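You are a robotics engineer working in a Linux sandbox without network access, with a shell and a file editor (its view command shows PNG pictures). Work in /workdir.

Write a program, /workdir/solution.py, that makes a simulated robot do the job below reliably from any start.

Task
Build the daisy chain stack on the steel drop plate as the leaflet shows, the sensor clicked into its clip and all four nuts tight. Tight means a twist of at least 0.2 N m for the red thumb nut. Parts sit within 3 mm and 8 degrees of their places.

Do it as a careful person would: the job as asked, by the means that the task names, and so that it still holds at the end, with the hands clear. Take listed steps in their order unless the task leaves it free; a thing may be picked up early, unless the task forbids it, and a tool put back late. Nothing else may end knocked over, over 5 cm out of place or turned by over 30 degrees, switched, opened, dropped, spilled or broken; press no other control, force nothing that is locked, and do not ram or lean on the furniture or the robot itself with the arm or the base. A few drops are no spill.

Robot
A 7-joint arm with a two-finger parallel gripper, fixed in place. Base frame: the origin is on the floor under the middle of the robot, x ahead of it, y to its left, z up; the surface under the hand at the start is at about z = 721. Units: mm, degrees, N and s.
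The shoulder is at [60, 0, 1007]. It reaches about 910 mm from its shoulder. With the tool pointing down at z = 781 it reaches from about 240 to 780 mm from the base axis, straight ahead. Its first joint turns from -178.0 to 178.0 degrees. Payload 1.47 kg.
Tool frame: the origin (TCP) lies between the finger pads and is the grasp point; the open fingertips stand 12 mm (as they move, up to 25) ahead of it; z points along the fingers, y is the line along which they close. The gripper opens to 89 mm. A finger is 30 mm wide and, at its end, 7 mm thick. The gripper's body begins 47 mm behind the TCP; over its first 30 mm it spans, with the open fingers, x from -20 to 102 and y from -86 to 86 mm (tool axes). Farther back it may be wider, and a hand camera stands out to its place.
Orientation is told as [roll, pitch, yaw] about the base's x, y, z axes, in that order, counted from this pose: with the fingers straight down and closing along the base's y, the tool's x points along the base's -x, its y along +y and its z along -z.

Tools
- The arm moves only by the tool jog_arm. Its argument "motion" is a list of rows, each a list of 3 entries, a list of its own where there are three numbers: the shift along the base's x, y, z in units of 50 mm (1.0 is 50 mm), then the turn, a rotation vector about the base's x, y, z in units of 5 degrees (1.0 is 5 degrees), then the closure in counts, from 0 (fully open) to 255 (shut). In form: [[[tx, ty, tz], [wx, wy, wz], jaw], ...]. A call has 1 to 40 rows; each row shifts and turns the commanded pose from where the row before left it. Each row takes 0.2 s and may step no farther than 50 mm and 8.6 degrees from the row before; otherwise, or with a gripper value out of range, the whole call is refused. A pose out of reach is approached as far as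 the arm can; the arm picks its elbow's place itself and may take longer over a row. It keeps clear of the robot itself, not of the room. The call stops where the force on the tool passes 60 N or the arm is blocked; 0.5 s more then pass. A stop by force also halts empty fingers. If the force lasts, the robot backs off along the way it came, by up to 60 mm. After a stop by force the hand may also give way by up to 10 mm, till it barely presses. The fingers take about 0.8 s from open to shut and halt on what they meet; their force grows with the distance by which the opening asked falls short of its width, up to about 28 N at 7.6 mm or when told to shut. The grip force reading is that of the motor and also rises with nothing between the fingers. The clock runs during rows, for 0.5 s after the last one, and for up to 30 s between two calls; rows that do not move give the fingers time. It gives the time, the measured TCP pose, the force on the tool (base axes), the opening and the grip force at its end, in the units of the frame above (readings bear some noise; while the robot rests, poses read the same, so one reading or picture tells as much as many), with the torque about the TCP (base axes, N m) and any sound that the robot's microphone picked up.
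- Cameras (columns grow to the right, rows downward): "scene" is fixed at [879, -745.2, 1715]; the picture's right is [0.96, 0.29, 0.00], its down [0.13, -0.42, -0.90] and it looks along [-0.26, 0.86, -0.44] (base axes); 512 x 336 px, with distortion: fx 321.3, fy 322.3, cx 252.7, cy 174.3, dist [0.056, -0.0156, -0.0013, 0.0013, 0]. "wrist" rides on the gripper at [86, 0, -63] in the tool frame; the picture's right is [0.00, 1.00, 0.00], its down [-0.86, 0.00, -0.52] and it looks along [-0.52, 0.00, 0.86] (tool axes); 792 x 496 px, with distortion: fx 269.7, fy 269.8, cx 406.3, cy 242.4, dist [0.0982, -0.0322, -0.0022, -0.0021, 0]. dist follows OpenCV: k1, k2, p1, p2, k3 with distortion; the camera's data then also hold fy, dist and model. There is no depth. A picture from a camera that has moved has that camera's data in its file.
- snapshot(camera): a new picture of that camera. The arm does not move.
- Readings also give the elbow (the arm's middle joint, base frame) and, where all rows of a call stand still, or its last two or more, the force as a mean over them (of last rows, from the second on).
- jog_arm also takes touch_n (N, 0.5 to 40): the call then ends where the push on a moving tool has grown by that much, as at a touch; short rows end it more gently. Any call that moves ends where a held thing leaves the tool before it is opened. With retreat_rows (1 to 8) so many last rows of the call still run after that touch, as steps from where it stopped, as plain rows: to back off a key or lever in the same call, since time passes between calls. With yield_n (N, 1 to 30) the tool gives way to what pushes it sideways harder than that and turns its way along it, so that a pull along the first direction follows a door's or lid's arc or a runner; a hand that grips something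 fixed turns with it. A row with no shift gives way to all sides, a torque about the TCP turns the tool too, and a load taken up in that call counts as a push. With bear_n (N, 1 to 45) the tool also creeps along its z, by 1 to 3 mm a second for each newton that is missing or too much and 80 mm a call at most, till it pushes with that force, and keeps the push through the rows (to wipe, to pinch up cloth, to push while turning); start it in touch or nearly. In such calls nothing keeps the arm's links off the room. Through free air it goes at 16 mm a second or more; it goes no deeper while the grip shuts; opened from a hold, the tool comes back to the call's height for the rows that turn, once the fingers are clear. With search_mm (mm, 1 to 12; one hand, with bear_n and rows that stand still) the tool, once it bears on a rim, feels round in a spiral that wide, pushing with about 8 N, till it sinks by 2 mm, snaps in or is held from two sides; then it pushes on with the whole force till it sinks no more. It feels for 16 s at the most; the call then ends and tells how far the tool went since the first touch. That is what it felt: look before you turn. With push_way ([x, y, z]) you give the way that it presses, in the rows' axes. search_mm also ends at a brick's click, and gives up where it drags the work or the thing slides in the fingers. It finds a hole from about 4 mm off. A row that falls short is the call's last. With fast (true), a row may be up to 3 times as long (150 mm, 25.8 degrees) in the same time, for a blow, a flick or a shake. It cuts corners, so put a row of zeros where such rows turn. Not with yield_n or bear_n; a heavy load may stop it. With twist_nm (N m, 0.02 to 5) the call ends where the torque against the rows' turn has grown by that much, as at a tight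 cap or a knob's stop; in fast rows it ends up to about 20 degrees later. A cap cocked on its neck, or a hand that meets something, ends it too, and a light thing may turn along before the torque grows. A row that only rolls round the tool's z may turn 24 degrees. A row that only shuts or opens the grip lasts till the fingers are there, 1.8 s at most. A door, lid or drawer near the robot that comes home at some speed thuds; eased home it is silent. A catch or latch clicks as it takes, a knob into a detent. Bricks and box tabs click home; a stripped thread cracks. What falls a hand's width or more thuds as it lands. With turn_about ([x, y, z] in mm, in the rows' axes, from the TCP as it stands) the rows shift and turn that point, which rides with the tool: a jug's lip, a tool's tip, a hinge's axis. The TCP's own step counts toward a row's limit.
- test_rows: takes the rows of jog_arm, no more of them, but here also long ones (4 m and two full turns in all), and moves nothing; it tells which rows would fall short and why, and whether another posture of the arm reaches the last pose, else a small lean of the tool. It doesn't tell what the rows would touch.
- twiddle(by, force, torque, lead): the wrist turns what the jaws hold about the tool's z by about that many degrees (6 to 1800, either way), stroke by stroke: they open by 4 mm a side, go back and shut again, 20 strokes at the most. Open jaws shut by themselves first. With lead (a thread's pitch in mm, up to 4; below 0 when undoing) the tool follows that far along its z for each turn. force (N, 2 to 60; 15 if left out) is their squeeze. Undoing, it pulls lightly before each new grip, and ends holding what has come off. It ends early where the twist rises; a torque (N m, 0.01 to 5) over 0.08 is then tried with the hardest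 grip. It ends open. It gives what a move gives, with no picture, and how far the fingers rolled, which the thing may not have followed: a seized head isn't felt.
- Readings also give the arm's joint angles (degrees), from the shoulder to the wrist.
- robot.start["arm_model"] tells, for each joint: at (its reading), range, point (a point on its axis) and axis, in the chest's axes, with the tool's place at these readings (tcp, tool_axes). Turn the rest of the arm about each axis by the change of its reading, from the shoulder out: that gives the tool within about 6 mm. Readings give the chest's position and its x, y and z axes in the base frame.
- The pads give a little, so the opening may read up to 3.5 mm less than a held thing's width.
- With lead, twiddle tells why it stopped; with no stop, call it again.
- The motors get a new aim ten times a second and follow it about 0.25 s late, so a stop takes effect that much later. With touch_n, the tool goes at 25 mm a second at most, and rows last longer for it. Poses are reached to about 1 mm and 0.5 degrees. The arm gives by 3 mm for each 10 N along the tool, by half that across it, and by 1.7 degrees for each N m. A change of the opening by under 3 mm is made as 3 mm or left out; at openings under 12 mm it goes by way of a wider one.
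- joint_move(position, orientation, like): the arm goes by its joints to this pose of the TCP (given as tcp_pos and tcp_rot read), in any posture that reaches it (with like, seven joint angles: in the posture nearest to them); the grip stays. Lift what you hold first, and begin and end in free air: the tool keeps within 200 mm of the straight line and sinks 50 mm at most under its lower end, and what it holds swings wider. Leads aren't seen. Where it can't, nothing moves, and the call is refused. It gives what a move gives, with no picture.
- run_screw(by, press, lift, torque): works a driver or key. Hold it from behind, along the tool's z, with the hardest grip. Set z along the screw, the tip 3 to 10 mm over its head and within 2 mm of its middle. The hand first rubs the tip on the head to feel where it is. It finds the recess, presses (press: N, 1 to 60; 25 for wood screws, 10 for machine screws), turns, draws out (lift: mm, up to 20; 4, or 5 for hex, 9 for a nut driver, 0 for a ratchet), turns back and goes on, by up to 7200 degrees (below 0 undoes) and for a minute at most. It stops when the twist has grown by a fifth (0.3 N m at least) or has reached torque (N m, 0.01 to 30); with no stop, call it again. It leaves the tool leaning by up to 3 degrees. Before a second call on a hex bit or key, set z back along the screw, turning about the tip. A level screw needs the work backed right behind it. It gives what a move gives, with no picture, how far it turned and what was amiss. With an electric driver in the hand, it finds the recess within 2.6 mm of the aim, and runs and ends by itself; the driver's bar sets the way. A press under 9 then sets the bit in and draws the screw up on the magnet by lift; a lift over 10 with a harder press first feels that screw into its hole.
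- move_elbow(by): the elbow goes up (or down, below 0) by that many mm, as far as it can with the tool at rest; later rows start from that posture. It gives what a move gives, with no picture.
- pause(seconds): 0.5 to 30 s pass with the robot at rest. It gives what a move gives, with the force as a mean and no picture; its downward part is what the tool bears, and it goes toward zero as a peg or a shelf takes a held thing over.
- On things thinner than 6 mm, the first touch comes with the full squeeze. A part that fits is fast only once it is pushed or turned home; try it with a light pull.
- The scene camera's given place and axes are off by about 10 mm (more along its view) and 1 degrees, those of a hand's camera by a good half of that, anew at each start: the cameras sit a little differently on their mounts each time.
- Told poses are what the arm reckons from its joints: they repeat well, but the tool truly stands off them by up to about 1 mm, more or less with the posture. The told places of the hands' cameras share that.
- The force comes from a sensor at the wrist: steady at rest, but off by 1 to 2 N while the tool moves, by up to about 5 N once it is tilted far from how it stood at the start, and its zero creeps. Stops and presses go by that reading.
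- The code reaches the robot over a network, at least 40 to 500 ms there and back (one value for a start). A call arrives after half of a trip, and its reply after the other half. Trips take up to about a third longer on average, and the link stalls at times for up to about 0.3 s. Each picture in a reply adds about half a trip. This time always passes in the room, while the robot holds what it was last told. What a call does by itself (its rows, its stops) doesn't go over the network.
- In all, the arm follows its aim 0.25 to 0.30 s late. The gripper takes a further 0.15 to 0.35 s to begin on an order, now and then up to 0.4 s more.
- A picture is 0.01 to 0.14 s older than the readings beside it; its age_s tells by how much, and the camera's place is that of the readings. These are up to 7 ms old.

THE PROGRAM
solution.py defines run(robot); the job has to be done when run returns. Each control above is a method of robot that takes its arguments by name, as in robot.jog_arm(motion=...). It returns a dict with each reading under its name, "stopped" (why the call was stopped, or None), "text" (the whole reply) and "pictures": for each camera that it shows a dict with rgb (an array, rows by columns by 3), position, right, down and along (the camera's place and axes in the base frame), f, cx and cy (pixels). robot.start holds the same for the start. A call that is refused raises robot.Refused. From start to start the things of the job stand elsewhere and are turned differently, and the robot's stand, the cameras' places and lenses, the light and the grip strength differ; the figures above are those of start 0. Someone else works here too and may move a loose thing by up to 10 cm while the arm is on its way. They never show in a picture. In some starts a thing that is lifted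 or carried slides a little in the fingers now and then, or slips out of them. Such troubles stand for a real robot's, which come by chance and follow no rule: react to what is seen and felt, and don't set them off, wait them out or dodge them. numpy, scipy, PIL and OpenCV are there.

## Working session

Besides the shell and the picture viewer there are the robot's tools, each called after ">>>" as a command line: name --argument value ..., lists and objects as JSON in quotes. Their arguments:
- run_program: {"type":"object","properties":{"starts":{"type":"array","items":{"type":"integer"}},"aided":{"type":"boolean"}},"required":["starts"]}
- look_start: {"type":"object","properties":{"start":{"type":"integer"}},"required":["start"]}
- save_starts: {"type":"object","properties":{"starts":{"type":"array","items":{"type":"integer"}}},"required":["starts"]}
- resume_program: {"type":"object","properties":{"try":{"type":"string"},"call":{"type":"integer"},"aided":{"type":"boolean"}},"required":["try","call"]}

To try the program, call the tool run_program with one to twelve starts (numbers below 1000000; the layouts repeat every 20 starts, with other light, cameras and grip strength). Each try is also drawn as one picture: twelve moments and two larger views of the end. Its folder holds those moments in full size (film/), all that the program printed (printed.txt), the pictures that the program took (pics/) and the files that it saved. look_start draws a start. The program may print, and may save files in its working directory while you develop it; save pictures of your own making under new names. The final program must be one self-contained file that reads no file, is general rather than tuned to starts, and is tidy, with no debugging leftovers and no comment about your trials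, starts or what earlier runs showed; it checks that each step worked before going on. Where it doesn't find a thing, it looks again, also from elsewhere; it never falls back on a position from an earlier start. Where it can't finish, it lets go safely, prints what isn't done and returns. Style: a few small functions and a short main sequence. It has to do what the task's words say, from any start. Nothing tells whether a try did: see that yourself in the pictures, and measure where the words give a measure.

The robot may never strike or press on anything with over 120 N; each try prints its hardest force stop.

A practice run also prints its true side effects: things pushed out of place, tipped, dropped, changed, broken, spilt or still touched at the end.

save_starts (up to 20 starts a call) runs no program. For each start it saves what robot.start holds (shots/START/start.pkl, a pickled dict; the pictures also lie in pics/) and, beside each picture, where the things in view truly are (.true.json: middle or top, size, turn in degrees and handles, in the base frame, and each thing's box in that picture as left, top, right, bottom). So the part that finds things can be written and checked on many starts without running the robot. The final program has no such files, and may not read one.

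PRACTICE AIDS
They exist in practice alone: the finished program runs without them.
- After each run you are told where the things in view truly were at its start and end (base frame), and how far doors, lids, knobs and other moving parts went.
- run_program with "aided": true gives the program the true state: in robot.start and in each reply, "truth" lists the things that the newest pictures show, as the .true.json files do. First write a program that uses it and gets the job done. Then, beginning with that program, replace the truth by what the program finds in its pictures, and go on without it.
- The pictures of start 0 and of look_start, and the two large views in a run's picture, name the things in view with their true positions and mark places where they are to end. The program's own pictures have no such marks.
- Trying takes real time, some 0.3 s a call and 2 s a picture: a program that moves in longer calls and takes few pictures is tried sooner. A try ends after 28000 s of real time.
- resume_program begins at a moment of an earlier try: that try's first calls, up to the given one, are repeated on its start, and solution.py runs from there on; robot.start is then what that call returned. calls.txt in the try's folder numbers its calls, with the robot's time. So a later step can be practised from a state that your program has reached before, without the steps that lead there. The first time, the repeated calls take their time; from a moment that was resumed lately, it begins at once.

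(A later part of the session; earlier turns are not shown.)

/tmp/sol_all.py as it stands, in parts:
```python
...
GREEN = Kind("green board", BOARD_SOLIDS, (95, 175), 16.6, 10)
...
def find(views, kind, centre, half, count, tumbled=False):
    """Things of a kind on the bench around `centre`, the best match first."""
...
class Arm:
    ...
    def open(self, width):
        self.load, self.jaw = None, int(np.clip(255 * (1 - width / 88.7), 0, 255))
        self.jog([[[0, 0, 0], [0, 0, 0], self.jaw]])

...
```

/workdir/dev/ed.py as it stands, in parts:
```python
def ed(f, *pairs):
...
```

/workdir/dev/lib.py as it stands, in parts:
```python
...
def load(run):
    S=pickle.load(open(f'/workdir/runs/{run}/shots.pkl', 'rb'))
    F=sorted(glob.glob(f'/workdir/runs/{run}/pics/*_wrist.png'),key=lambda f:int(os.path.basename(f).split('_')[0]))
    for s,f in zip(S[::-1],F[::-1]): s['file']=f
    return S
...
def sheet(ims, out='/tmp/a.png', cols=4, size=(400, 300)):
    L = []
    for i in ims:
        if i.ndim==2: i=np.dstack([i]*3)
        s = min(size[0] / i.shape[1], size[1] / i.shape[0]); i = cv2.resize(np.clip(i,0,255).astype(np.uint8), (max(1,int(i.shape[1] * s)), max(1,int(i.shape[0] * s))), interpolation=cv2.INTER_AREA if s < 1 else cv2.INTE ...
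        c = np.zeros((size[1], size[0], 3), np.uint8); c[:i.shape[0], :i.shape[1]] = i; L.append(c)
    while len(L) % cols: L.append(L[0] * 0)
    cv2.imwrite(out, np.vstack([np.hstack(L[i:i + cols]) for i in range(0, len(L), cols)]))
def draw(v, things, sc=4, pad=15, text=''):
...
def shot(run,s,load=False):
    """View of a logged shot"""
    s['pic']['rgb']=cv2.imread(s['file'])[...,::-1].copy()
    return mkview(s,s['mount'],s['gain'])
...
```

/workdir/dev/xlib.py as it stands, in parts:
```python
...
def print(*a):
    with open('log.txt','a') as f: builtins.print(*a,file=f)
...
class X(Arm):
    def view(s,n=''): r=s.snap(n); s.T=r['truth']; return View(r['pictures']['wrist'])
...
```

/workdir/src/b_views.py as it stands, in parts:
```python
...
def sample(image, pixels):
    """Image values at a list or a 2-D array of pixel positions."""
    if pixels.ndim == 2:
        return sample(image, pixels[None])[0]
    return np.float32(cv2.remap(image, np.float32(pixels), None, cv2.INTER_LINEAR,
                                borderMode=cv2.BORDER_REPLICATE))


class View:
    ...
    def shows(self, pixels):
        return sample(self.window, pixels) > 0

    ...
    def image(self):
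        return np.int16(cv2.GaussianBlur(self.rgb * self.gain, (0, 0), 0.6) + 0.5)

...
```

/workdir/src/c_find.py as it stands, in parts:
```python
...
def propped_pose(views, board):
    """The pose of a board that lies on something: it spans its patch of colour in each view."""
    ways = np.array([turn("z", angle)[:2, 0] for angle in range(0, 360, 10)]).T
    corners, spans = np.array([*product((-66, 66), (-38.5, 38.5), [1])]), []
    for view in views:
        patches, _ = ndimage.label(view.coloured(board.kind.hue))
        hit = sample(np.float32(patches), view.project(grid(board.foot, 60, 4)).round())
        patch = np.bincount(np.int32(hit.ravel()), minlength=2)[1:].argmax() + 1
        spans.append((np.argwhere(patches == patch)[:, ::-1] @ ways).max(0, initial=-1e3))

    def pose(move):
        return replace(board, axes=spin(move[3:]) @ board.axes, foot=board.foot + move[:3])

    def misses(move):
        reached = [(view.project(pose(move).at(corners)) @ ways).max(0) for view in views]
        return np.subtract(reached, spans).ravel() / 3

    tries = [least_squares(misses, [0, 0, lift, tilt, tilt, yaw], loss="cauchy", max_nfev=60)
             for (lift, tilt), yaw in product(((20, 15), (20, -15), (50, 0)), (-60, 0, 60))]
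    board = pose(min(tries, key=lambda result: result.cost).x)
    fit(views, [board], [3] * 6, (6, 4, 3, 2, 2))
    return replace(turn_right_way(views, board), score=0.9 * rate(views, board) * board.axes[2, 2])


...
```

```bash
cd /workdir && cat src/f_job.py; cat dev/hook.py dev/mk.sh dev/ed.py
```

```text
# ---------------------------------------------------------------- taking parts

LEAST_LEAN, MOST_LEAN = -38, 68  # beyond these the hand meets the bench


def by_its_ends(load):
    return abs(load.axes[1, 2]) > 0.7


def upright_lean(load):
    """The lean of the hand at which the held part stands upright."""
    return 180 if by_its_ends(load) else heading([-load.axes[2, 2], load.axes[0, 2]])


def grip_width(part, axes):
    load = part.seen_from(part.foot, axes)
    if part.kind in BOARDS:
        return 32 if abs(load.axes[1, 0]) > 0.7 else 13
    return part.kind.height if by_its_ends(load) else 2 * part.kind.solids[0][5]


def grip_point(part, axes):
    """Where the TCP goes for the pads to hold the part with their corners off the bench."""
    _, _, _, low, high, half, _ = part.kind.solids[0]
    if part.upright or part.kind in BOARDS:
        along, height, depth, clear = part.kind.grip_at, part.kind.grip_at, 5.0, 3.0
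    else:
        along, depth, clear = (low + high) / 2, 1.0, 1.7
        height = min(half, 10.0) if part.axes[2, 2] > -0.7 else 5.0
    sine, _, cosine = abs(part.up @ axes)
    lack = max(0.0, clear + 13.5 * sine + depth * cosine - height)
    slide = min(7.0, lack / sine) if sine > 0.1 else 0.0
    depth -= (lack - slide * sine) / cosine
    slide *= np.sign(part.up @ axes[:, 0])
    return part.at(UP * along) + axes @ [slide, 0, depth - tip_reach(19)]


def plan_grasp(bench, part):
    """The hand's axes for taking the part, other than those that have failed on it."""
    frame, facings, leans = part.axes, range(0, 360, 90), range(-30, 41, 5)
    if abs(part.axes[:, 2] @ part.up) < 0.97:
        frame, leans = turn("z", heading(part.axes[:, 2])), range(-35, 61, 5)
    elif part.kind.solids[0][0] == "rod":
        frame = turn("z", azimuth(part.foot))
        facings, leans = range(-165, 166, 15), range(-30, 41, 10)
    failed = [axes for dud, axes in bench.duds if dud.same_as(part)]
    poses = []
    for facing, lean in product(facings, leans):
        axes = frame @ hand(facing, lean)
        side = wrap(hand_angles(axes)[0] - azimuth(part.foot))
        after, width = upright_lean(part.seen_from(part.foot, axes)), grip_width(part, axes)
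        cost = 0.1 * abs(lean) + 8 * (abs(after) > 3) + 20 * (not LEAST_LEAN < after < MOST_LEAN)
        cost += 0.004 * abs(side) + max(0, abs(after) - 150)
        cost += sum(6 * (abs(axes[:, 1] @ other[:, 1]) > 0.85)
                    + 15 * (angle_of(axes, other) < 25) for other in failed)
        poses.append((cost + 5 * (width > 30), grip_point(part, axes), axes, width + GAP))
    return bench.choose(poses)[1]


def look_closely(bench, guess):
    """Loose parts like the guess that show at or round its place, the best match first."""
    kind, spot, axes = guess.kind, bench.under(guess.middle), plan_grasp(bench, guess)
    views = bench.look_at(spot - 90 * axes[:, 2], axes, (45, -45))
    found = bench.search(views, kind, spot, 170 if kind in BOARDS else 40, 4)
    if not found or found[0].score < SURE:
        found += bench.search(views, kind, spot, 200, 40 if kind is SILVER else 8)
    return distinct(found)


def locate(bench, kind):
    """Finds a loose part of the kind from close by; searches the whole bench if need be."""
    bench.arm.open(89)
    for attempt in range(8):
        if not bench.best_guess(kind):
            bench.take_stock(bench.sweep(), [kind])
        if not (guess := bench.best_guess(kind)):
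            break
        bench.parts.remove(guess)
        found = look_closely(bench, guess)
        bench.remember(found)
        for part in found:
            close = np.hypot(*(part.middle - guess.middle)[:2]) < 45
            if close and part.score >= min(SURE, found[0].score) - 0.02 * attempt:
                bench.parts.remove(part)
                return part
    raise Mishap(f"no loose {kind.name} was found")


def sight_load(arm, view):
    """How far the held part shows off its known place, across the line of sight."""
    across = np.cross(arm.load.middle - CAMERA, [0, 1, 0])
    shifts = np.arange(-8, 8.1, 0.1)
    ways = np.outer(shifts, arm.axes @ across / np.linalg.norm(across))
    return shifts[edge_match([view.screened(view.screens[:2])], arm.held, ways).argmax()]


def grasp(bench, part, axes):
    """Has a last look at the part and closes the fingers on it."""
    arm, width = bench.arm, grip_width(part, axes)
    arm.open(width + GAP)
    bench.travel(grip_point(part, axes) + part.up * 28, axes)
    views = [bench.snap()]
    if not part.upright:
        part.foot = best_pose(views, [part], 4, 1).foot
    fit(views, [part], LEVEL)
    if rate(views, part) < FAINT:
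        raise Mishap(f"the {part.kind.name} has moved")
    point = grip_point(part, axes)
    if arm.move(point, step=3, touch_n=4):
        if arm.position[2] > point[2] + 4.5:
            raise Mishap("something is in the fingers' way")
        arm.move(arm.aim + UP)
    arm.shut()
    if not width - 3 < arm.opening < width + 2:
        raise Mishap(f"the {part.kind.name} isn't gripped squarely")
    arm.load = part.seen_from(arm.position, axes)
    arm.load.foot[1] -= arm.load.middle[1]


def pick(bench, part):
    """Takes the part and lifts it."""
    axes = plan_grasp(bench, part)
    try:
        grasp(bench, part, axes)
    except Mishap:
        bench.duds.append((part, axes))
        bench.remember([replace(part, score=HANDLED)])
        raise
    bench.arm.load_sighting = sight_load(bench.arm, bench.snap())
    bench.rise()


def set_down(bench):
    """Puts the held part on a free spot, upright if the hand can lean that far."""
    arm, load, opening = bench.arm, bench.arm.load, bench.arm.opening + GAP
    lean, best_side = upright_lean(load), 0
    if by_its_ends(load):
        lean = hand_angles(arm.axes)[1]
    elif not LEAST_LEAN - 3 < lean < MOST_LEAN + 3:
        lean, best_side = np.clip(lean - 90 * np.sign(lean), LEAST_LEAN, MOST_LEAN), 90
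    rim = np.vstack([outline(load.kind, eye)[0] for eye in (UP * 1e3, UP * -1e3)])
    lowest = (np.vstack([load.at(rim), finger_points(arm.opening)]) @ hand(0, lean)[2]).min()
    poses = []
    for rank, spot in enumerate(bench.free_spots(85 if load.kind in BOARDS else 45)):
        for side in range(-120, 121, 30):
            axes = hand(azimuth(spot) + side, lean)
            cost = 0.1 * rank + 0.02 * abs(abs(side) - best_side)
            point = bench.under(spot - axes @ load.middle) - UP * lowest
            part = load.carried_by(point, axes)
            if not part.upright:
                retake = hand(heading(part.axes[:, 2]), MOST_LEAN - 93)
                cost += min(100, bench.crowding(grip_point(part, retake), retake, opening))
            poses.append((cost, point, axes, opening))
    point, axes = bench.choose(poses)
    bench.travel(point + UP * 16, axes)
    arm.feel(-20, 3, 1.5)
    part = replace(arm.held, score=HANDLED)
    arm.open(opening)
    bench.rise()
    if abs(lean) > 20:
        arm.move(arm.aim, hand(azimuth(point)))
        arm.straighten()
    bench.remember([part])


def fetch(bench, kind):
    """Ends with a part of the kind held upright; one taken at a slant is set down and retaken."""
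    for _ in range(5):
        pick(bench, part := locate(bench, kind))
        if part.up[2] > 0.999 if kind in BOARDS else abs(upright_lean(bench.arm.load)) < 3:
            return
        set_down(bench)
    raise Mishap(f"the {kind.name} won't stand upright")


# ---------------------------------------------------------------- fitting parts

NUT_START = 59.2  # height of a nut's foot where the thread begins; its pitch is 1 mm
WRIST_RANGE = 160
TIGHT, TIGHT_ENOUGH = 0.3, 0.21
DABS = np.array([(0, 0), (-1, 0), (1, 0), (0, 1), (0, -1), (-1.9, 0), (1.9, 0),
                 *product((1.1, -1.1), repeat=2), (0, 0)])


def placing_axes(bench, kind, seat):
    """The hand's axes for putting the held part on its seat."""
    load, ahead = bench.arm.load, azimuth(bench.plate.at(seat))
    lean = upright_lean(load) if kind is not NUT else 0
    if kind.solids[0][0] == "rod":
        return hand(ahead + (140 if kind is NUT else 0), lean)
    facing = heading(bench.plate.axes[:, 0]) - heading(hand(0, lean) @ load.axes[:, 0])
    if kind is SENSOR:
        return hand(ahead + (facing - ahead + 45) % 90 - 45, lean)
    point = bench.plate.at(seat) - hand(facing, lean) @ load.foot
    return hand(facing + (0 if within_reach(point + UP * 70, hand(facing, lean)) else 180), lean)


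def foot_height(bench):
    return bench.arm.held.foot[2] - bench.z


def line_up(bench, kind, seat, entry):
    """Brings the held part over its seat, with its foot just above the height `entry`."""
    arm = bench.arm

    def pose(height):
        axes = placing_axes(bench, kind, seat)
        return bench.plate.at([*seat[:2], height]) - axes @ arm.load.foot, axes

    views = bench.follow_plate(*pose(entry), (130, -130) if kind in BOARDS else (0,))
    bench.travel(*pose(entry + 14))
    view = bench.snap()
    if abs(sight_load(arm, view) - arm.load_sighting) > 1.2:
        raise Mishap(f"the {kind.name} has slid in the fingers")
    if kind not in BOARDS:
        fit([*views, view], [bench.plate], LEVEL, (3, 2, 2))
        if edge_match([view], bench.plate)[0] < FAINT:
            raise Mishap("the plate has moved")
    for height in (7, 3.5):
        arm.move(*pose(entry + height))


def feel_way_in(bench, inside, stride):
    """Lowers the held part's foot below that height, dabbing about for the way if it catches."""
    arm = bench.arm
    above, level = arm.aim, hand(hand_angles(arm.axes)[0])[:, :2]
    for count, dab in enumerate(DABS):
        if count:
            if arm.feel(above[2] - arm.aim[2], 8, 3):
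                return
            arm.move(above + stride * level @ dab)
        arm.feel(inside - 2.5 - foot_height(bench), 4)
        if foot_height(bench) < inside + 0.1 * count:
            return
    raise Mishap(f"the {arm.load.kind.name} doesn't find its way in")


def put_on(bench, kind, seat):
    """Starts the held part on its way: into the clip's mouth or over the tips of the posts."""
    line_up(bench, kind, seat, CLIP_TOP if kind is SENSOR else POST_TOP)
    if kind is SENSOR:
        feel_way_in(bench, PLATE_TOP + 3.3, 0.9)
    else:
        feel_way_in(bench, NUT_START + 1.5 if kind is NUT else POST_TOP - 3.5, 1.4)


def lower_home(bench, height):
    """Slides the held part down its posts."""
    for step in (4, 2, 2):
        if foot_height(bench) > height + 1:
            bench.arm.feel(height - foot_height(bench), 7, step)
    if foot_height(bench) > height + 2.5:
        raise Mishap(f"the {bench.arm.load.kind.name} didn't go home")


def press_till_snap(arm):
    """Presses straight down, ever harder, till a snap is heard; tells whether one was."""
    lowest = arm.position[2] - 3.5
    way = -UP - 0.2 * turn("z", azimuth(arm.position))[:, 0]  # the arm bows outward under load
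    for _ in range(16):
        if "snap" in arm.sounds or arm.force[2] > 46 or arm.position[2] < lowest:
            break
        arm.move(arm.aim + 2.5 * way + arm.force * [0.15, 0.15, 0], step=1, touch_n=20)
    arm.move(arm.position + 0.5 * UP, step=3, touch_n=40)
    return "snap" in arm.sounds


def click_in(bench, height):
    """Snaps the held sensor into its clip; the fingertips push its top if the pads won't hold."""
    arm = bench.arm
    if press_till_snap(arm):
        return
    let_go(bench)
    arm.shut()
    top = bench.plate.at([CLIP_X, 0, height + SENSOR.height])
    bench.travel(top + UP * (tip_reach(0) + 8), arm.aim_axes)
    arm.feel(-10, 3)
    if not press_till_snap(arm):
        raise Mishap("the sensor didn't click in")


def start_thread(bench):
    """Turns the nut under a light push till a light pull shows that the thread has it."""
    arm, turned = bench.arm, 0.0
    for _ in range(2):
        turned += WRIST_RANGE - arm.joints[6]
        arm.roll(WRIST_RANGE - arm.joints[6], 12, bear_n=4)
        arm.forget_aim()
        arm.feel(1, 10)
        if arm.feel(3.5, 3, 0.5):
            return turned
        arm.feel(-6, 3)
        arm.roll(-WRIST_RANGE - arm.joints[6], 12)
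    raise Mishap("the nut didn't take the thread")


def regrip_nut(arm, height):
    """Winds the open hand back and shuts it on the nut; tells the twist reading's zero."""
    arm.open(38)
    arm.roll(-WRIST_RANGE - arm.joints[6], 23.5)
    arm.move(np.r_[arm.aim[:2], height])
    zero = arm.twist
    arm.shut()
    if not 21 < arm.opening < 27:
        raise Mishap("the nut isn't between the fingers")
    return zero


def run_stroke(arm, free):
    """Turns the nut, quickly for `free` degrees and then slowly; tells whether it has seated."""
    if free > 30 and arm.roll(min(free, WRIST_RANGE - arm.joints[6]), 23.5, twist_nm=0.15):
        return True
    room = WRIST_RANGE - arm.joints[6]
    return room > 30 and arm.roll(room, 8.1, twist_nm=0.12)


def tighten(arm, height):
    """Turns the seated nut on in small steps till it bears a tight twist at rest."""
    zero, borne = regrip_nut(arm, height), 0.0
    for count in range(45):
        arm.roll(4, 5)
        borne = max(borne, arm.twist - zero)
        if borne >= np.interp(count, [10, 30], [TIGHT, TIGHT_ENOUGH]):  # weak pads slip early
            return
    raise Mishap("the nut doesn't come tight")


def screw_down(bench, height):
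    """Runs the held nut down its post and tightens it."""
    arm = bench.arm
    left = 360 * (min(foot_height(bench), NUT_START) - height)
    lowest = bench.z + height + arm.load.foot[2]
    if left > 1200:
        left -= start_thread(bench)
    for _ in range(12):
        regrip_nut(arm, lowest + max(left, 0) / 360)
        before = arm.joints[6]
        seated = run_stroke(arm, left - 150)
        left -= arm.joints[6] - before
        if seated and left < 600:
            break
    tighten(arm, lowest)


# ---------------------------------------------------------------- the job

STEPS = [(SENSOR, (CLIP_X, 0, PLATE_TOP), click_in),
         *[(SILVER, (x, y, PLATE_TOP), lower_home) for x, y in POSTS],
         (GREEN, (STACK_X, 0, 26.0), lower_home),
         *[(BRASS, (x, y, 27.6), lower_home) for x, y in POSTS],
         (BLUE, (STACK_X, 0, 51.6), lower_home),
         *[(NUT, (x, y, 53.2), screw_down) for x, y in POSTS]]


def let_go(bench):
    bench.arm.open(max(bench.arm.opening, 14) + 12)
    bench.rise()


def on_seat(bench, kind, seat):
    """The part of that kind which the pictures show on the seat, or None."""
    bench.arm.open(89)
    place = bench.plate.at(seat)
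    side = np.clip(wrap(hand_angles(bench.arm.axes)[0] - azimuth(place)), -140, 140)
    views = bench.follow_plate(place, hand(azimuth(place) + side), (35, -35))
    part = best_pose(views, [Thing(kind, bench.plate.axes, bench.plate.at(seat) + UP * lift)
                             for lift in range(10 if kind is NUT else 2)], 1, 1)
    fit(views, [part], [1, 1, 1, 0, 0, 2], (2, 2))
    return part if rate(views, part) > (FAINT / 1.5 if kind is SILVER else GOOD) else None


def recover(bench, trouble):
    """Gets the hand empty and clear after a mishap. A part that sticks is left where it is."""
    arm = bench.arm
    if isinstance(trouble, Slip):
        lost = trouble.part
        bench.remember([Thing(lost.kind, np.eye(3), bench.under(lost.foot), HANDLED)])
    if arm.load and not arm.feel(max(2, bench.clear_height - arm.aim[2]), 9, 3):
        set_down(bench)
    else:
        let_go(bench)


def do_step(bench, kind, seat, secure):
    """Puts one part on the stack, trying again after mishaps."""
    trouble = part = None
    bench.arm.sounds = ""
    for _ in range(8):
        try:
            if trouble:
                recover(bench, trouble)
                part = on_seat(bench, kind, seat)
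            bench.arm.straighten()
            if part and secure is lower_home:
                return
            if part:
                grasp(bench, part, plan_grasp(bench, part))
            else:
                fetch(bench, kind)
                put_on(bench, kind, seat)
            secure(bench, seat[2])
            let_go(bench)
            if on_seat(bench, kind, seat):
                return
            raise Mishap(f"the {kind.name} doesn't show on its seat")
        except (Mishap, bench.arm.robot.Refused) as error:
            trouble = error
    raise trouble


def run(robot):
    bench, done = Bench(Arm(robot)), 0
    try:
        bench.get_to_know()
        bench.touch_plate()
        for kind, seat, secure in STEPS:
            do_step(bench, kind, seat, secure)
            bench.add_to_stack(kind, seat)
            done += 1
        bench.arm.go_home()
    except (Mishap, robot.Refused) as error:
        print(f"Stopped: {error}. Not fitted:", ", ".join(kind.name for kind, _, _ in STEPS[done:]))
        try:
            recover(bench, error)
        except (Mishap, robot.Refused):
            bench.arm.open(89)


# ======== development logging
import sys, pickle, time, traceback
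np.set_printoptions(precision=2, suppress=True, linewidth=200)
_CAP, _CHECK, _DROP, _CALM, _STEPS = 1800, True, 0.12, 0, range(11)
_G = dict(t=0, n=0, shots=[], bench=None, truth=[])
def _log(*a):
    with open('log.txt', 'a') as f: print('%d %.0f' % (_G['n'], _G['t']), *a, file=f)
def _who(k=2):
    f = sys._getframe(k); L = []
    while f and f.f_code.co_name not in ('run', 'do_step'):
        if f.f_code.co_name not in ('jog', 'w', '<listcomp>'): L.append(f.f_code.co_name)
        f = f.f_back
    return '.'.join(L[::-1])
def _th(t):
    return t and '%s %s yaw %.1f tilt %.1f/%.0f s=%.2f' % (t.kind.name[:6], t.foot, heading(t.axes[:, 0]), np.degrees(np.arccos(np.clip(t.axes[2, 2], -1, 1))), heading(t.axes[:, 2]), t.score)
def _pk(t): return t and (t.kind.name, t.axes.copy(), t.foot.copy(), t.kind.covers)
class _Rec:
    def __init__(s, r): s.r = r; s.start = r.start; s.Refused = r.Refused
    def __getattr__(s, name):
        def w(**k):
            if _G['t'] > _CAP: raise KeyboardInterrupt
            if _DROP and name == 'jog_arm' and _G['bench'].arm.load and _who().endswith('travel.move') and _G['rng'].random() < _DROP * (4 if _G['bench'].arm.load.kind in BOARDS else 1) and 'touch_n' not in k and _G.get('drops', 0) < 1:
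                a = _G['bench'].arm; _G['drops'] = 1; _G['n'] += 1; _log('INJECTED DROP', a.load.kind.name, _who())
                s.r.jog_arm(motion=k['motion'][:min(28, _G['rng'].integers(len(k['motion']) + 1))] + [[[0, 0, 0], [0, 0, 0], int(255 * (1 - (a.opening + 8) / 88.7))]] * 4 + [[[0, 0, 0], [0, 0, 0], 255]] * 5)
            _G['n'] += 1
            try: r = getattr(s.r, name)(**k)
            except Exception as e: _log('REFUSED', name, _who(), e); raise
            b = _G['bench']; a = b.arm
            if name == 'snapshot':
                _G['truth'] = r.get('truth') or []
                _G['shots'].append(dict(n=_G['n'], name=_who(), pic={x: y for x, y in r['pictures']['wrist'].items() if x != 'rgb'}, truth=r.get('truth'), r={x: y for x, y in a.reply.items() if x not in ('pictures', 'truth')}, mount=b.mount.copy(), gain=b.gain.copy(), z=b.z, load=_pk(a.load), plate=_pk(b.plate)))
                if a.load:
                    h = a.held
                    for t in _G['truth']:
                        if 'centre' in t and np.linalg.norm(h.middle - t['centre']) < 15: _log('   TRUE held off', (t['centre'] - h.middle) @ a.axes, 'tilt', t.get('tilt'))
            elif name == 'test_rows':
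                if 'fall' in r['text']: _log(_who(), r['text'][:150])
            else:
                _G['t'] = r['time']; ex = ''
                if a.load and b.plate:
                    h = a.load.carried_by(np.array(r['tcp_pos']), turn('xyz', r['tcp_rot']) @ np.diag([-1., 1, -1])); ex = 'foot %s' % b.plate.local(h.foot)
                _log(_who(), {x: y for x, y in k.items() if x not in ('motion', 'like', 'position', 'orientation', 'push_way')} or '', r['tcp_pos'], r['tcp_rot'], 'F', r['force'], 'Tz', r['torque'][2], 'w', r['grip_width'], 'J7 %.0f' % r['joint angles'][6], ex, 'HEARD %s' % r['heard'] if 'heard' in r else '', 'STOP ' + r['stopped'].replace('the force on the tool changed by as much as was asked', 'touch').split('; the commanded')[0][:90] if r['stopped'] else '')
            return r
        return w
def _wrap(name, show, owner=None):
    f = getattr(owner, name) if owner else globals()[name]
    def w(*a, **k):
        r = f(*a, **k); t = show(r, *a)
        if t: _log('  >', _who() + '.' + name, t)
        return r
    setattr(owner, name, w) if owner else globals().__setitem__(name, w)
_wrap('find', lambda r, v, k, *a: k.name + ': ' + ' | '.join(map(_th, r[:6])))
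_wrap('sight_load', lambda r, arm, *a: '%.1f' % r)
_wrap('rate', lambda r, v, t: None if _who(3).split('.')[-1] in ('find', 'see_load') else _th(t) + (' loc %s' % _G['bench'].plate.local(t.foot) if _G['bench'].plate else ''))
_wrap('line_up', lambda r, b, *a: _th(b.plate))
_wrap('touch_plate', lambda r, b: 'z %.2f mount %s' % (b.z, b.mount), Bench)
_wrap('get_to_know', lambda r, b: 'z %.2f mount %s gain %s' % (b.z, b.mount, b.gain), Bench)
def _done(r, b, k, *a):
    _G['drops'] = 0; _G['done'] = _G.get('done', 0) + 1
    pickle.dump(_G['shots'], open('shots.pkl', 'wb'))
    return 'DONE ' + k.name
_wrap('do_step', _done)
_wrap('follow_plate', lambda r, b, *a: '%s match %.2f' % (_th(b.plate), edge_match(r, b.plate)[0]), Bench)
def _check_nuts(b):
    arm = b.arm
    def yaw(p):
        b.snap(); return [t['yaw'] for t in _G['truth'] if 'nut' in t['name'] and np.linalg.norm(p - t['centre']) < 20]
    for _, seat, _ in STEPS[-4:]:
        p = b.plate.at(seat); ax = hand(azimuth(p) + 100); arm.open(50)
        b.travel(p + UP * 29.5, ax); out = yaw(p)
        zero = regrip_nut(arm, p[2] + 29.5); out += [round(arm.twist - zero, 2)] + yaw(p)
        for i in range(12):
            arm.roll(2.5, 5); out += ['%.2f:%s' % (arm.twist - zero, ''.join('%d' % wrap(out[0] - y) for y in yaw(p)))]
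            if arm.twist - zero > .32: break
        arm.open(50)
        _log('NUTCHECK', out); b.rise()
_bi = Bench.__init__
def _binit(s, arm): _bi(s, arm); _G['bench'] = s
Bench.__init__ = _binit
def _minit(s, *a):
    Exception.__init__(s, *a); _log('MISHAP', _who(), *a)
    if 'get where' in a[0]: _log('   TEXT', _G['bench'].arm.reply['text'][:900].replace('\n', ' | '))
Mishap.__init__ = _minit
_run = run
def run(robot):
    t0 = time.time()
    _G['rng'] = np.random.default_rng(int(np.asarray(robot.start['pictures']['wrist']['rgb']).sum()))
    if _G['rng'].random() < _CALM: globals()['_DROP'] = 0
    if _STEPS: STEPS[:] = [STEPS[i] for i in _STEPS]
    try:
        _run(_Rec(robot))
        if _CHECK and _G.get('done') == 15 and robot.start.get('truth'):
            globals()['_CAP'] = 1e9; _check_nuts(_G['bench'])
    except KeyboardInterrupt: _log('CRASH time cap')
    except Exception: _log('CRASH', traceback.format_exc())
    finally:
        b = _G['bench']; pickle.dump(_G['shots'], open('shots.pkl', 'wb'))
        if b.heights is not None: cv2.imwrite('heights.png', np.uint8(np.sqrt(b.heights / 200) * 255)[::-1])
        _log('END real', round(time.time() - t0))
cd /workdir; cat src/*.py > solution.py; [ "$1" = final ] || cat dev/hook.py >> solution.py; python -c "import solution"
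def ed(f, *pairs):
    p='/workdir/'+f; s=open(p).read()
    for a,b in zip(pairs[::2],pairs[1::2]):
        if isinstance(a,tuple):
            i=s.index(a[0]); j=s.index(a[1],i+1) if a[1] else len(s); s=s[:i]+b+s[j:]
        else:
            assert s.count(a)==1,(s.count(a),a); s=s.replace(a,b)
    open(p,'w').write(s)
```

```bash
cd /workdir && cat /tmp/mc.py; echo ------; cat /tmp/ts.py; echo ------; cat dev/cases.py; echo -----; cat dev/lib.py; ls /tmp/*.py; ls runs 2>/dev/null | tail -3; ls
```

```text
exec(open('/workdir/dev/lib.py').read())
from multiprocessing import Pool
class A: load=None
b=Bench(A()); b.plate=Thing(PLATE,turn('z',-45),np.array([320,470,721.])); b.add_to_stack(SENSOR,STEPS[0][1]); b.add_to_stack(SILVER,STEPS[1][1])
def one(seed):
    r=np.random.default_rng(seed)
    while 1:
        x,y=r.uniform(-115,115),r.uniform(-72,72); on=abs(x)<95 and abs(y)<51; m=b.plate.at([x,y,7+14*on])
        if b.plate.distance(m)>6.5: break
    ax=turn('yz',[90,r.uniform(0,360)]); part=Thing(SILVER,ax,m-6*ax[:,2]); out={}
    for skew,f,lean,aside,gap in product((0,-25,25),range(0,360,90),range(-35,61,10),(0,-9,9),(16,8)):
        key=(skew!=0,aside!=0,gap!=16)
        if out.get(key,0)>1.5: continue
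        axes=turn('z',heading(ax[:,2])+skew)@hand(f,lean); p=grip_point(part,axes)+aside*hand(hand_angles(axes)[0])[:,0]
        if not within_reach(p,axes): continue
        P=p+hand_points(round(grip_width(part,axes)+gap))@axes.T
        out[key]=max(out.get(key,0),b.plate.distance(P[P[:,2]<790]).min())
    return [max(v for k,v in out.items() if all(a<=c for a,c in zip(k,K)))>1.5 for K in KS]
KS=list(product((0,1),repeat=3))
with Pool(4) as p: R=np.array(p.map(one,range(160)))
for K,v in zip(KS,R.mean(0)): print('skew,aside,narrow',K,round(v,2))
------
exec(open('/workdir/dev/cases.py').read())
from multiprocessing import Pool
GOOD=.2; FAIR=.2
def one(c):
    run,n,k,t,sh=C[c]
    V=[shot(run,s) for s in sh]; b=Bench(None); b.z=sh[0]['z']; b.plate=unpk(sh[0]['plate']); spot=b.under(t['centre'])
    T=[u for u in truths(load(run)) if KN.get(u['name']) is k]
    b.parts=[Thing(KN[u['name']],turn('z',u['yaw']),b.under(u['centre'])) for u in sh[0]['truth'] if 'board' in u['name']]
    out='%s %d %s %d:'%(run[9:],n,k.name[:5],t['tilt'])
    for W in (V[:2],V[2:],V):
        F=b.search(W,k,spot,170,30 if k is SILVER else 8)
        tr=[f for f in F if np.linalg.norm(f.middle-t['centre'])<8]
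        fa=[f for f in F if min(np.linalg.norm(f.middle-u['centre']) for u in T)>8]
        out+=' | '+(' '.join('%.2f%s e%.0f'%(f.score,'U' if f.upright else 'L%03d'%(heading(f.axes[:,2])%180),np.linalg.norm(f.middle-t['centre'])) for f in tr) or 'MISSED')+' F:'+','.join('%.2f%s'%(f.score,'U' if f.upright else '') for f in fa[:2])
    return out
C=[];seen=set()
for c in cases():
    if c[2] in (SILVER,BRASS) and (c[0],tuple(c[3]['centre'])) not in seen: seen.add((c[0],tuple(c[3]['centre']))); C.append(c)
with Pool(4) as p: print('\n'.join(p.map(one,range(len(C)))))
------
exec(open('/workdir/dev/lib.py').read())
def cases(pref='018'):
    for d in sorted(glob.glob(f'/workdir/runs/{pref}*')):
        run=os.path.basename(d); S={s['n']:s for s in load(run)}; N=sorted(S)
        L=[l for l in open(d+'/log.txt') if ' CASE ' in l]
        for a,b in zip(L,L[1:]):
            na,nb=int(a.split()[0]),int(b.split()[0])
            if nb-na>6 or '{' not in a or '{' not in b: continue
            ta,tb=(eval(l[l.index('{'):]) for l in (a,b))
            i=N.index(nb); sh=[S[n] for n in N[i-3:i+1]]
            if np.linalg.norm(np.subtract(ta['centre'],tb['centre']))>2: continue
            if np.linalg.norm((np.add(sh[0]['r']['tcp_pos'],sh[1]['r']['tcp_pos'])/2-tb['centre'])[:2])>30: continue
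            yield run,nb,KN[tb['name']],tb,sh
-----
import sys, pickle, time, glob, os, json
src=''.join(open(f).read() for f in sorted(glob.glob('/workdir/src/*.py')))
exec(compile(src,'/tmp/sol_all.py','exec')); open('/tmp/sol_all.py','w').write(src)
np.set_printoptions(precision=2, suppress=True, linewidth=170)
def load(run):
    S=pickle.load(open(f'/workdir/runs/{run}/shots.pkl', 'rb'))
    F=sorted(glob.glob(f'/workdir/runs/{run}/pics/*_wrist.png'),key=lambda f:int(os.path.basename(f).split('_')[0]))
    for s,f in zip(S[::-1],F[::-1]): s['file']=f
    return S
def truths(S):
    T = {}
    for s in S:
        for t in s['truth'] or []:
            if 'centre' in t: T[t['name'], tuple(t['centre'])] = t
    return list(T.values())
def sheet(ims, out='/tmp/a.png', cols=4, size=(400, 300)):
    L = []
    for i in ims:
        if i.ndim==2: i=np.dstack([i]*3)
        s = min(size[0] / i.shape[1], size[1] / i.shape[0]); i = cv2.resize(np.clip(i,0,255).astype(np.uint8), (max(1,int(i.shape[1] * s)), max(1,int(i.shape[0] * s))), interpolation=cv2.INTER_AREA if s < 1 else cv2.INTER_CUBIC)
        c = np.zeros((size[1], size[0], 3), np.uint8); c[:i.shape[0], :i.shape[1]] = i; L.append(c)
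    while len(L) % cols: L.append(L[0] * 0)
    cv2.imwrite(out, np.vstack([np.hstack(L[i:i + cols]) for i in range(0, len(L), cols)]))
def draw(v, things, sc=4, pad=15, text=''):
    im = cv2.resize(np.clip(v.rgb*v.gain,0,255).astype(np.uint8)[..., ::-1], None, fx=sc, fy=sc, interpolation=cv2.INTER_CUBIC); U = []
    for o in things:
        px=v.edges_of(o)[1]; U.append(px); U.append(v.project(o.middle[None]).clip(0,[791,495]))
        for u in px: cv2.circle(im, tuple(int(a) for a in ((u + .5) * sc - .5) * 16), 14, (255, 255, 0), -1, cv2.LINE_AA, 4)
    if U:
        U = np.vstack(U); a = np.maximum(U.min(0) - pad, 0).astype(int) * sc; b = (U.max(0) + pad).astype(int) * sc
        im=im[a[1]:b[1], a[0]:b[0]].copy()
    if text: cv2.putText(im,text,(2,int(im.shape[1]/16)+2),0,im.shape[1]/450,(0,0,255),max(1,im.shape[1]//250))
    return im
KN={'short silver spacer':SILVER,'long brass spacer':BRASS,'red thumb nut':NUT,'green daisy chain board':GREEN,'blue daisy chain board':BLUE,'steel drop plate':PLATE,'purple shock sensor':SENSOR}
RUNS=[f'008_start{s}' for s in (1,2,4,5,7,8,9,11,12,13,14,18)]+[f'003_start{s}' for s in (0,3,6,10)]
def rpy(r): return turn('xyz',r)@np.diag([-1.,1,-1])
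def mkview(s,m=np.zeros(6),g=1):
    r=s['r']; R=rpy(r['tcp_rot']); F=finger_points(r['grip_width'])
    return View(s['pic'],[(F*[1,k,1])@R.T+r['tcp_pos'] for k in (1,-1)],m,g)
KINDS={k.name:k for k in (SENSOR,SILVER,BRASS,GREEN,BLUE,NUT,PLATE)}
def unpk(p): return p and Thing(replace(KINDS[p[0]],covers=p[3]) if p[3] else KINDS[p[0]],p[1].copy(),p[2].copy())
def shot(run,s,load=False):
    """View of a logged shot"""
    s['pic']['rgb']=cv2.imread(s['file'])[...,::-1].copy()
    return mkview(s,s['mount'],s['gain'])
def held(s): return unpk(s['load']).carried_by(np.array(s['r']['tcp_pos']),rpy(s['r']['tcp_rot']))
def survey_views(run,n=15):
    """The first views of a run, from the picture files alone."""
    V=[]
    for f in sorted(glob.glob(f'/workdir/runs/{run}/pics/*_wrist.png'),key=lambda f:int(os.path.basename(f).split('_')[0]))[1:n+1]:
        p=json.load(open(f[:-3]+'json')); p['rgb']=cv2.imread(f)[...,::-1].copy()
        A=np.column_stack([p['right'],p['down'],p['along']]); R=A@np.array([[0,1,0],[-.857,0,-.515],[-.515,0,.857]])
        pos=np.array(p['position'])-R@CAMERA
        V.append(View(p,[(finger_points(88.7)*[1,k,1])@R.T+pos for k in (1,-1)],np.zeros(6),GAIN))
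    return V
GAIN=np.ones(3)
/tmp/a.py
/tmp/e1.py
/tmp/e2.py
/tmp/e3.py
/tmp/e4.py
/tmp/e5.py
/tmp/e6.py
/tmp/e7.py
/tmp/h1.py
/tmp/h2.py
/tmp/h3.py
/tmp/m1.py
/tmp/mc.py
/tmp/p1.py
/tmp/s1.py
/tmp/s2.py
/tmp/s3.py
/tmp/s4.py
/tmp/s5.py
/tmp/s6.py
/tmp/s7.py
/tmp/s8.py
/tmp/s9.py
/tmp/sol_all.py
/tmp/t1.py
/tmp/t2.py
/tmp/t3.py
/tmp/tb.py
/tmp/tb2.py
/tmp/tn.py
/tmp/ts.py
/tmp/ts2.py
/tmp/tw.py
019_start65
019_start66
019_start69
dev
pics
runs
shots
solution.py
src
start0
```

```bash
cd /workdir && cat /tmp/tb.py; echo -----; cat dev/falses.py; echo ----; cat dev/M dev/L; cat dev/S.py; dev/M 019 | cut -c1-160 | head -100
```

```text
exec(open('/workdir/dev/cases.py').read())
for run,n,k,t,sh in cases():
    if k in BOARDS:
        V=[shot(run,s) for s in sh]; spot=np.r_[t['centre'][:2],sh[0]['z']]
        print(run[9:],n,t['tilt'],t['yaw'],end=': ')
        for W in (V[:2],V[2:],V):
            t0=time.time(); F=find(W,k,spot,170,4,True)
            for f in F: print((f.middle-t['centre']).round(1),'%.1f %.1f s=%.2f'%(np.degrees(np.arccos(f.axes[2,2])),heading(f.axes[:,0]),f.score),end=' ')
            print('(%.1fs)'%(time.time()-t0),end=' | ')
        print()
-----
# false finds in look_closely logs, judged by the truth
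exec(open('/workdir/dev/lib.py').read())
import re
out=[];good={}
for d in sorted(sum((glob.glob(f'/workdir/runs/{p}*') for p in sys.argv[1:]),[])):
    run=os.path.basename(d)
    try: S={s['n']:s for s in load(run)}
    except Exception: continue
    seen=set()
    for l in open(d+'/log.txt'):
        if 'look_closely' not in l or '.find ' not in l: continue
        n=int(l.split()[0])
        if n not in S or not S[n]['truth']: continue
        for m in re.finditer(r'(\w+) *\[ *([-\d.]+) +([-\d.]+) +([-\d.]+) *\] yaw ([-\d.]+) tilt ([-\d.]+)/([-\d.]+) s=([-\d.]+)',l):
            k=[k for k in KINDS.values() if k.name.startswith(m[1])][0]; x,y,z,yaw,tilt,hd,s=map(float,m.groups()[1:])
            t=Thing(k,turn('yz',[tilt,hd if 1<tilt<179 else yaw]),np.array([x,y,z]),s)
            T=[u for q in (n,n-2) if q in S for u in S[q]['truth'] or [] if 'centre' in u]
            if not T: continue
            u=min(T,key=lambda u:np.linalg.norm(t.middle-u['centre'])); dd=np.linalg.norm(t.middle-u['centre'])
            if KN.get(u['name']) is k and dd<8: good.setdefault((k.name,tilt>10),[]).append(s)
            elif s>.3 and (k,tuple(t.middle//30)) not in seen: seen.add((k,tuple(t.middle//30))); out.append((run,n,k.name,tilt,s,u['name'],round(dd),t.middle.round()))
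for o in out: print(*o)
for k,v in good.items(): print(k,len(v),np.percentile(v,[0,5,25,50,100]))
----
#!/bin/bash
# M runprefix : mishaps and step times
for d in /workdir/runs/$1*; do echo "== $(basename $d) done at: $(grep DONE $d/log.txt | awk '{printf "%s ",$2}')"; grep "MISHAP\|INJECTED\|NUTCHECK\|REFUSED\|CRASH\|Error" $d/log.txt | grep -v "MISHAP.*slipped" | sed -E 's/MISHAP //; s/(INJECTED DROP [a-z]+) .*/\1/; s/fetch\.//; s/__init__//' | cut -c1-150 | awk '{k=$0; sub(/^[0-9]+ [0-9]+ /,"",k); if(k==p){printf ",%s",$1}else{printf "\n  %s @%s",k,$1}; p=k} END{print ""}' | grep .; done
#!/bin/bash
# L run from to [grep -v pattern]
awk -v a=$2 -v b=$3 '$1>=a && $1<=b' /workdir/runs/$1/log.txt | grep -v "look_at\|rise\|sweep\|locate.open\|on_seat.open${4:+\\|$4}" | sed -E "s/fetch\.|put_on\.|locate\.|pick\.|click_in\.|\.move|'|,|\{touch_n[^}]*\}|stopped in row//g; s/ +/ /g; s/\[ /[/g; s/Tz -?0.0[0-9]? //" | cut -c1-${W:-170}
import sys,re,glob,numpy as np
from collections import defaultdict
np.set_printoptions(precision=2,suppress=True,linewidth=200)
seat=defaultdict(list); last=defaultdict(list); dabs=defaultdict(list); plate=[]; sl=defaultdict(list); near=defaultdict(list)
def nums(s): return [float(x) for x in re.findall(r'-?\d+\.?\d*',s)]
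for d in sorted(sum((glob.glob('/workdir/runs/%s*'%a) for a in sys.argv[1:]),[])):
    k=None; cur=[]; s0=None; off=None
    for l in open(d+'/log.txt'):
        if m:=re.search(r'on_seat.rate (\w+).* s=(\S+)',l): seat[m[1]].append(float(m[2]))
        if m:=re.search(r'grasp.rate (\w+).* s=(\S+)',l): last[m[1]].append(float(m[2])); k=m[1]
        if m:=re.search(r'follow_plate steel.* match (\S+)',l): plate.append((float(m[1]),d[-7:],l.split()[0]))
        if m:=re.search(r'TRUE held off \[(.*)\]',l): off=nums(m[1])
        if m:=re.search(r'pick.sight_load (\S+)',l): s0=float(m[1]); o0=off
        if m:=re.search(r'line_up.sight_load (\S+)',l): sl[k].append((s0,float(m[1]),*(np.mean([o0,off],0) if o0 else [0,0,0]))); cur=[]; dabs[k].append(cur)
        if 'feel_way_in.feel' in l and "'touch_n': 4" in l: cur.append(round(nums(re.search(r'foot \[(.*?)\]',l)[1])[2],1))
for k in seat:
    a=np.sort(seat[k]); print(k,'seat',a[a<.15][-3:],a[a>=.15][:6],'last look',np.sort(last[k])[:6])
print(sorted(plate)[:6])
for k in dabs:
    a=np.array(sl[k]); print(k,'first ok %d/%d'%(sum(len(c)==1 for c in dabs[k]),len(dabs[k])),'sight diff',np.sort(abs(a[:,1]-a[:,0]))[-4:],'s',a[:,0].mean().round(2),a[:,0].std().round(2),'off',a[:,2:].mean(0),a[:,2:].std(0),'corr %.2f'%np.corrcoef(a[:,0],a[:,2])[0,1])
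    if k in('sensor','thumb'): print('   ',' '.join('/'.join(map(str,c)) for c in dabs[k]))
    else: print('   ',sorted(len(c) for c in dabs[k] if len(c)>1))
== 019_start46 done at: 251 293 334 380 430 
  INJECTED DROP green @281
  locate no loose green board was found @490
  CRASH Traceback (most recent call last): @576
== 019_start47 done at: 199 271 321 440 494 552 597 641 685 736 935 
  pick.grasp the silver spacer has moved @192
  INJECTED DROP blue @464
== 019_start48 done at: 211 284 321 486 
  INJECTED DROP silver @141
  locate.look_closely.plan_grasp.choose it is out of reach @149
  INJECTED DROP silver @256
  locate.look_closely.plan_grasp.choose it is out of reach @270
  pick.plan_grasp.choose it is out of reach @367,402
  locate.look_closely.plan_grasp.choose it is out of reach @437,472
  pick.plan_grasp.choose it is out of reach @484,519
  locate.look_closely.plan_grasp.choose it is out of reach @549
  pick.grasp the silver spacer isn't gripped squarely @591
== 019_start63 done at: 538 675 722 766 1032 1156 1195 1275 1352 
  INJECTED DROP sensor @81
  put_on.line_up the sensor has slid in the fingers @160
  locate.look_closely.plan_grasp.choose it is out of reach @195,290
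  INJECTED DROP silver @544
  INJECTED DROP green @674
  INJECTED DROP brass @789
  locate.look_closely.plan_grasp.choose it is out of reach @797
  locate no loose brass spacer was found @910,940,970,1000,1030,1060,1090,1120
== 019_start64 done at: 374 423 471 526 
  INJECTED DROP sensor @102
  INJECTED DROP silver @306
  locate.look_closely.plan_grasp.choose it is out of reach @314,344
  pick.plan_grasp.choose it is out of reach @379
  locate.look_closely.plan_grasp.choose it is out of reach @392,401
  pick.grasp the silver spacer has moved @420
  locate.look_closely.plan_grasp.choose it is out of reach @462
== 019_start65 done at: 390 423 468 506 538 
  INJECTED DROP sensor @103
  put_on.line_up the sensor has slid in the fingers @202
  INJECTED DROP silver @272
  locate.look_closely.plan_grasp.choose it is out of reach @281
  INJECTED DROP silver @367
  INJECTED DROP green @392
  CRASH Traceback (most recent call last): @439
== 019_start66 done at: 212 249 288 328 370 412 448 485 564 638 814 
  INJECTED DROP brass @360
  locate.look_closely.plan_grasp.choose it is out of reach @368
  INJECTED DROP blue @477
== 019_start69 done at: 400 
  locate.look_closely.plan_grasp.choose it is out of reach @93
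  INJECTED DROP sensor @160
  INJECTED DROP silver @290
  lower_home the silver spacer didn't go home @334,376,418,457,496,535,577
```

```bash
cd /workdir && cp -r src /tmp/src_019 && cat > /tmp/e8.py <<'EOF'
exec(open('/workdir/dev/ed.py').read())
ed('src/b_views.py',
'''    if pixels.ndim == 2:
        return sample''','''    if not pixels.size:
        return np.zeros(pixels.shape[:-1] + image.shape[2:])
    if pixels.ndim == 2:
        return sample''')
ed('src/c_find.py',
'''        spans.append((np.argwhere(patches == patch)[:, ::-1] @ ways).max(0, initial=-1e3))
''','''        pixels = np.argwhere(patches == min(patch, patches.max()))[:, ::-1]
        tips = pixels[(pixels @ ways).argmax(0)]
        spans.append(np.where(view.shows(tips), (tips * ways.T).sum(1), np.nan))
''',
'return np.subtract(reached, spans).ravel() / 3','return np.nan_to_num(np.subtract(reached, spans)).ravel() / 3')
EOF
python /tmp/e8.py; W=220 dev/L 019_start46 278 345 | grep -v "follow_plate\|travel" | head -30;  W=220 dev/L 019_start65 390 440 | grep -v "follow_plate\|travel" | head -30; grep -A14 CRASH runs/019_start65/log.txt | tail -8; python /tmp/tb.py
```

```text
280 454 TRUE held off [0.75 -0.35 0.2 ] tilt 0
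283 465 recover.let_go.open [653.9 -95.3 878.6] [0.3 -0.1 -84.2] F [-0.2 0.4 0.0] w 25.9 J7 -105 
288 471 > on_seat.rate green [472.36 246.39 753.89] yaw -84.3 tilt 0.0/78 s=0.00 loc [-16.75 0.88 25.99]
294 479 > look_closely.search.find green board: 
294 479 > look_closely.search.find green board: 
317 510 > take_stock.find green board: 
317 510 > take_stock.search.find.propped_pose.rate green [525.81 121.13 748.3 ] yaw -85.1 tilt 23.6/9 s=0.60 loc [113.29 41.36 20.4 ]
317 510 > take_stock.search.find.propped_pose.rate green [807.65 446.85 655.85] yaw 12.4 tilt 53.9/31 s=0.00 loc [-182.19 354.77 -72.05]
317 510 > take_stock.search.find green board: green [525.81 121.13 748.3 ] yaw -85.1 tilt 23.6/9 s=0.50
322 526 > look_closely.search.find.propped_pose.rate green [526.97 118.04 742.99] yaw -85.7 tilt 28.9/0 s=0.21 loc [116.48 42.21 15.09]
322 526 > look_closely.search.find green board: 
322 526 > look_closely.search.find.propped_pose.rate green [526.97 118.04 742.99] yaw -85.7 tilt 28.9/0 s=0.21 loc [116.48 42.21 15.09]
322 526 > look_closely.search.find green board: 
345 563 > take_stock.find green board: 
345 563 > take_stock.search.find.propped_pose.rate green [526.1 121.13 747.86] yaw 94.8 tilt 23.7/10 s=0.69 loc [113.32 41.66 19.96]
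345 563 > take_stock.search.find.propped_pose.rate green [805.21 443.68 655.27] yaw 11.9 tilt 56.1/32 s=0.00 loc [-179.29 352.01 -72.63]
345 563 > take_stock.search.find green board: green [526.1 121.13 747.86] yaw -85.2 tilt 23.7/10 s=0.57
391 561 TRUE held off [1.37 -0.33 -0.74] tilt 0
394 568 recover.let_go.open [523.4 390.5 874.2] [-0.2 0.1 140.8] F [0.4 0.5 0.1] w 26.1 J7 79 
405 581 > on_seat.rate green [278.5 510.25 751.27] yaw -39.2 tilt 0.0/-17 s=0.01 loc [-15.26 0.74 27.07]
411 588 > look_closely.search.find green board: 
411 588 > look_closely.search.find green board: 
434 613 > take_stock.find green board: 
434 613 > take_stock.search.find.propped_pose.rate green [286.06 490.08 768.24] yaw 141.0 tilt 26.7/140 s=0.69 loc [3.33 -10.14 44.04]
434 613 > take_stock.search.find.propped_pose.rate green [872.82 378.51 708.19] yaw -177.7 tilt 41.7/-7 s=0.05 loc [529. 273.44 -16.01]
434 613 > take_stock.search.find green board: green [286.06 490.08 768.24] yaw -39.0 tilt 26.7/140 s=0.55
439 627 CRASH Traceback (most recent call last):
439 627 END real 762
  File "solution.py", line 1502, in w
    r = f(*a, **k); t = show(r, *a)
  File "solution.py", line 1425, in do_step
    fetch(bench, kind)
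    ~~~~~^^^^^^^^^^^^^
  File "solution.py", line 1195, in fetch
    pick(bench, part := locate(bench, kind))
                        ~~~~~~^^^^^^^^^^^^^
52 268 33 -49.0: [-0.7 -0.3  0.6] 33.4 -48.8 s=0.54 (1.7s) | (1.5s) | [-0.6 -0.3  0.6] 33.5 -48.8 s=0.57 (2.3s) | 
52 299 1 -17.0: [-0.1 -0.1  0.6] 1.4 -17.2 s=0.61 (1.5s) | [-0.1 -0.3  0.8] 1.1 -17.2 s=0.63 (1.5s) | [-0.  -0.1  0.9] 1.1 -17.2 s=0.62 (2.2s) | 
53 238 0 -110.0: [ 0.  -0.2 -0.7] 0.1 -109.8 s=0.64 (2.9s) | [ 0.2 -0.4 -0.9] 0.2 -109.8 s=0.61 (1.7s) | [ 0.1 -0.3 -0.7] 0.1 -109.8 s=0.63 (2.3s) | 
53 270 7 132.0: [-0.5  0.1 -1.7] 4.4 131.8 s=0.49 (1.3s) | [-0.6 -0.3 -0.5] 7.0 132.0 s=0.62 (1.4s) | [-0.6 -0.3 -0.6] 6.9 132.0 s=0.62 (2.2s) | 
55 219 10 -54.0: [-0.8  0.1  0.2] 10.1 -54.4 s=0.69 (1.5s) | [-0.7 -0.   0.1] 10.1 -54.4 s=0.68 (1.5s) | [-0.8  0.   0.2] 10.0 -54.4 s=0.69 (2.5s) | 
55 250 12 -71.0: [-0.8  0.3  0.2] 12.0 -71.3 s=0.63 (1.4s) | [-0.7  0.1 -0.2] 12.0 -71.4 s=0.61 (1.5s) | [-0.7  0.3  0.2] 12.1 -71.3 s=0.62 (1.9s) | 
61 237 8 64.0: [ 1.3 -1.1 -0.5] 8.1 -116.5 s=0.69 (1.4s) | [ 1.1 -1.  -0.8] 7.9 63.5 s=0.69 (1.4s) | [ 1.2 -1.  -0.8] 8.0 63.5 s=0.70 (2.0s) | 
61 268 15 3.0: [ 0.6 -0.9  0.2] 15.3 2.3 s=0.62 (1.4s) | [ 0.9 -0.9 -0. ] 15.2 2.4 s=0.63 (1.3s) | [ 0.8 -0.9  0.3] 15.3 2.3 s=0.63 (1.9s) | 
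62 263 8 -104.0: [-0.2 -0.1  0.6] 8.3 -103.5 s=0.70 (1.2s) | [-0.3 -0.1  0.5] 8.1 -103.5 s=0.70 (1.3s) | [-0.3 -0.1  0.5] 8.2 -103.5 s=0.71 (2.2s) | 
62 294 16 -177.0: [-0.9 -0.   0.5] 15.6 -177.2 s=0.62 (1.4s) | [-0.9 -0.2  0.3] 15.4 -177.3 s=0.61 (1.4s) | [-0.9 -0.1  0.5] 15.5 -177.2 s=0.62 (2.4s) | 
```

```bash
cd /workdir && cat > /tmp/tb3.py <<'EOF'
exec(open('/workdir/dev/lib.py').read())
ims=[]
for run,n,spot in (('019_start46',322,[526,121]),('019_start46',350,[526,121]),('019_start65',439,[286,490])):
    S=[s for s in load(run) if s['n']<=n][-2:]; V=[shot(run,s) for s in S]
    F=find(V,GREEN,np.r_[spot,S[0]['z']],170,4,True)
    print(run,[s['n'] for s in S],[(f.foot,f.score) for f in F],[t for t in S[0]['truth'] if 'green' in t['name']])
    ims+=[draw(v,F,sc=2,pad=900) for v in V]
sheet(ims,cols=2,size=(600,376))
EOF
python /tmp/tb3.py
```

```text
019_start46 [320, 322] [] [{'name': 'green daisy chain board', 'centre': [530.0, 123.0, 755.0], 'size': [132.0, 77.0, 17.0], 'yaw': -85.0, 'tilt': 24, 'foot_top_z': [730.0, 780.0]}]
019_start46 [348, 350] [] [{'name': 'green daisy chain board', 'centre': [530.0, 123.0, 755.0], 'size': [132.0, 77.0, 17.0], 'yaw': -85.0, 'tilt': 24, 'foot_top_z': [730.0, 780.0]}]
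019_start65 [437, 439] [] [{'name': 'green daisy chain board', 'centre': [284.0, 492.0, 775.0], 'size': [132.0, 77.0, 17.0], 'yaw': -39.0, 'tilt': 27, 'foot_top_z': [738.0, 812.0]}]
```

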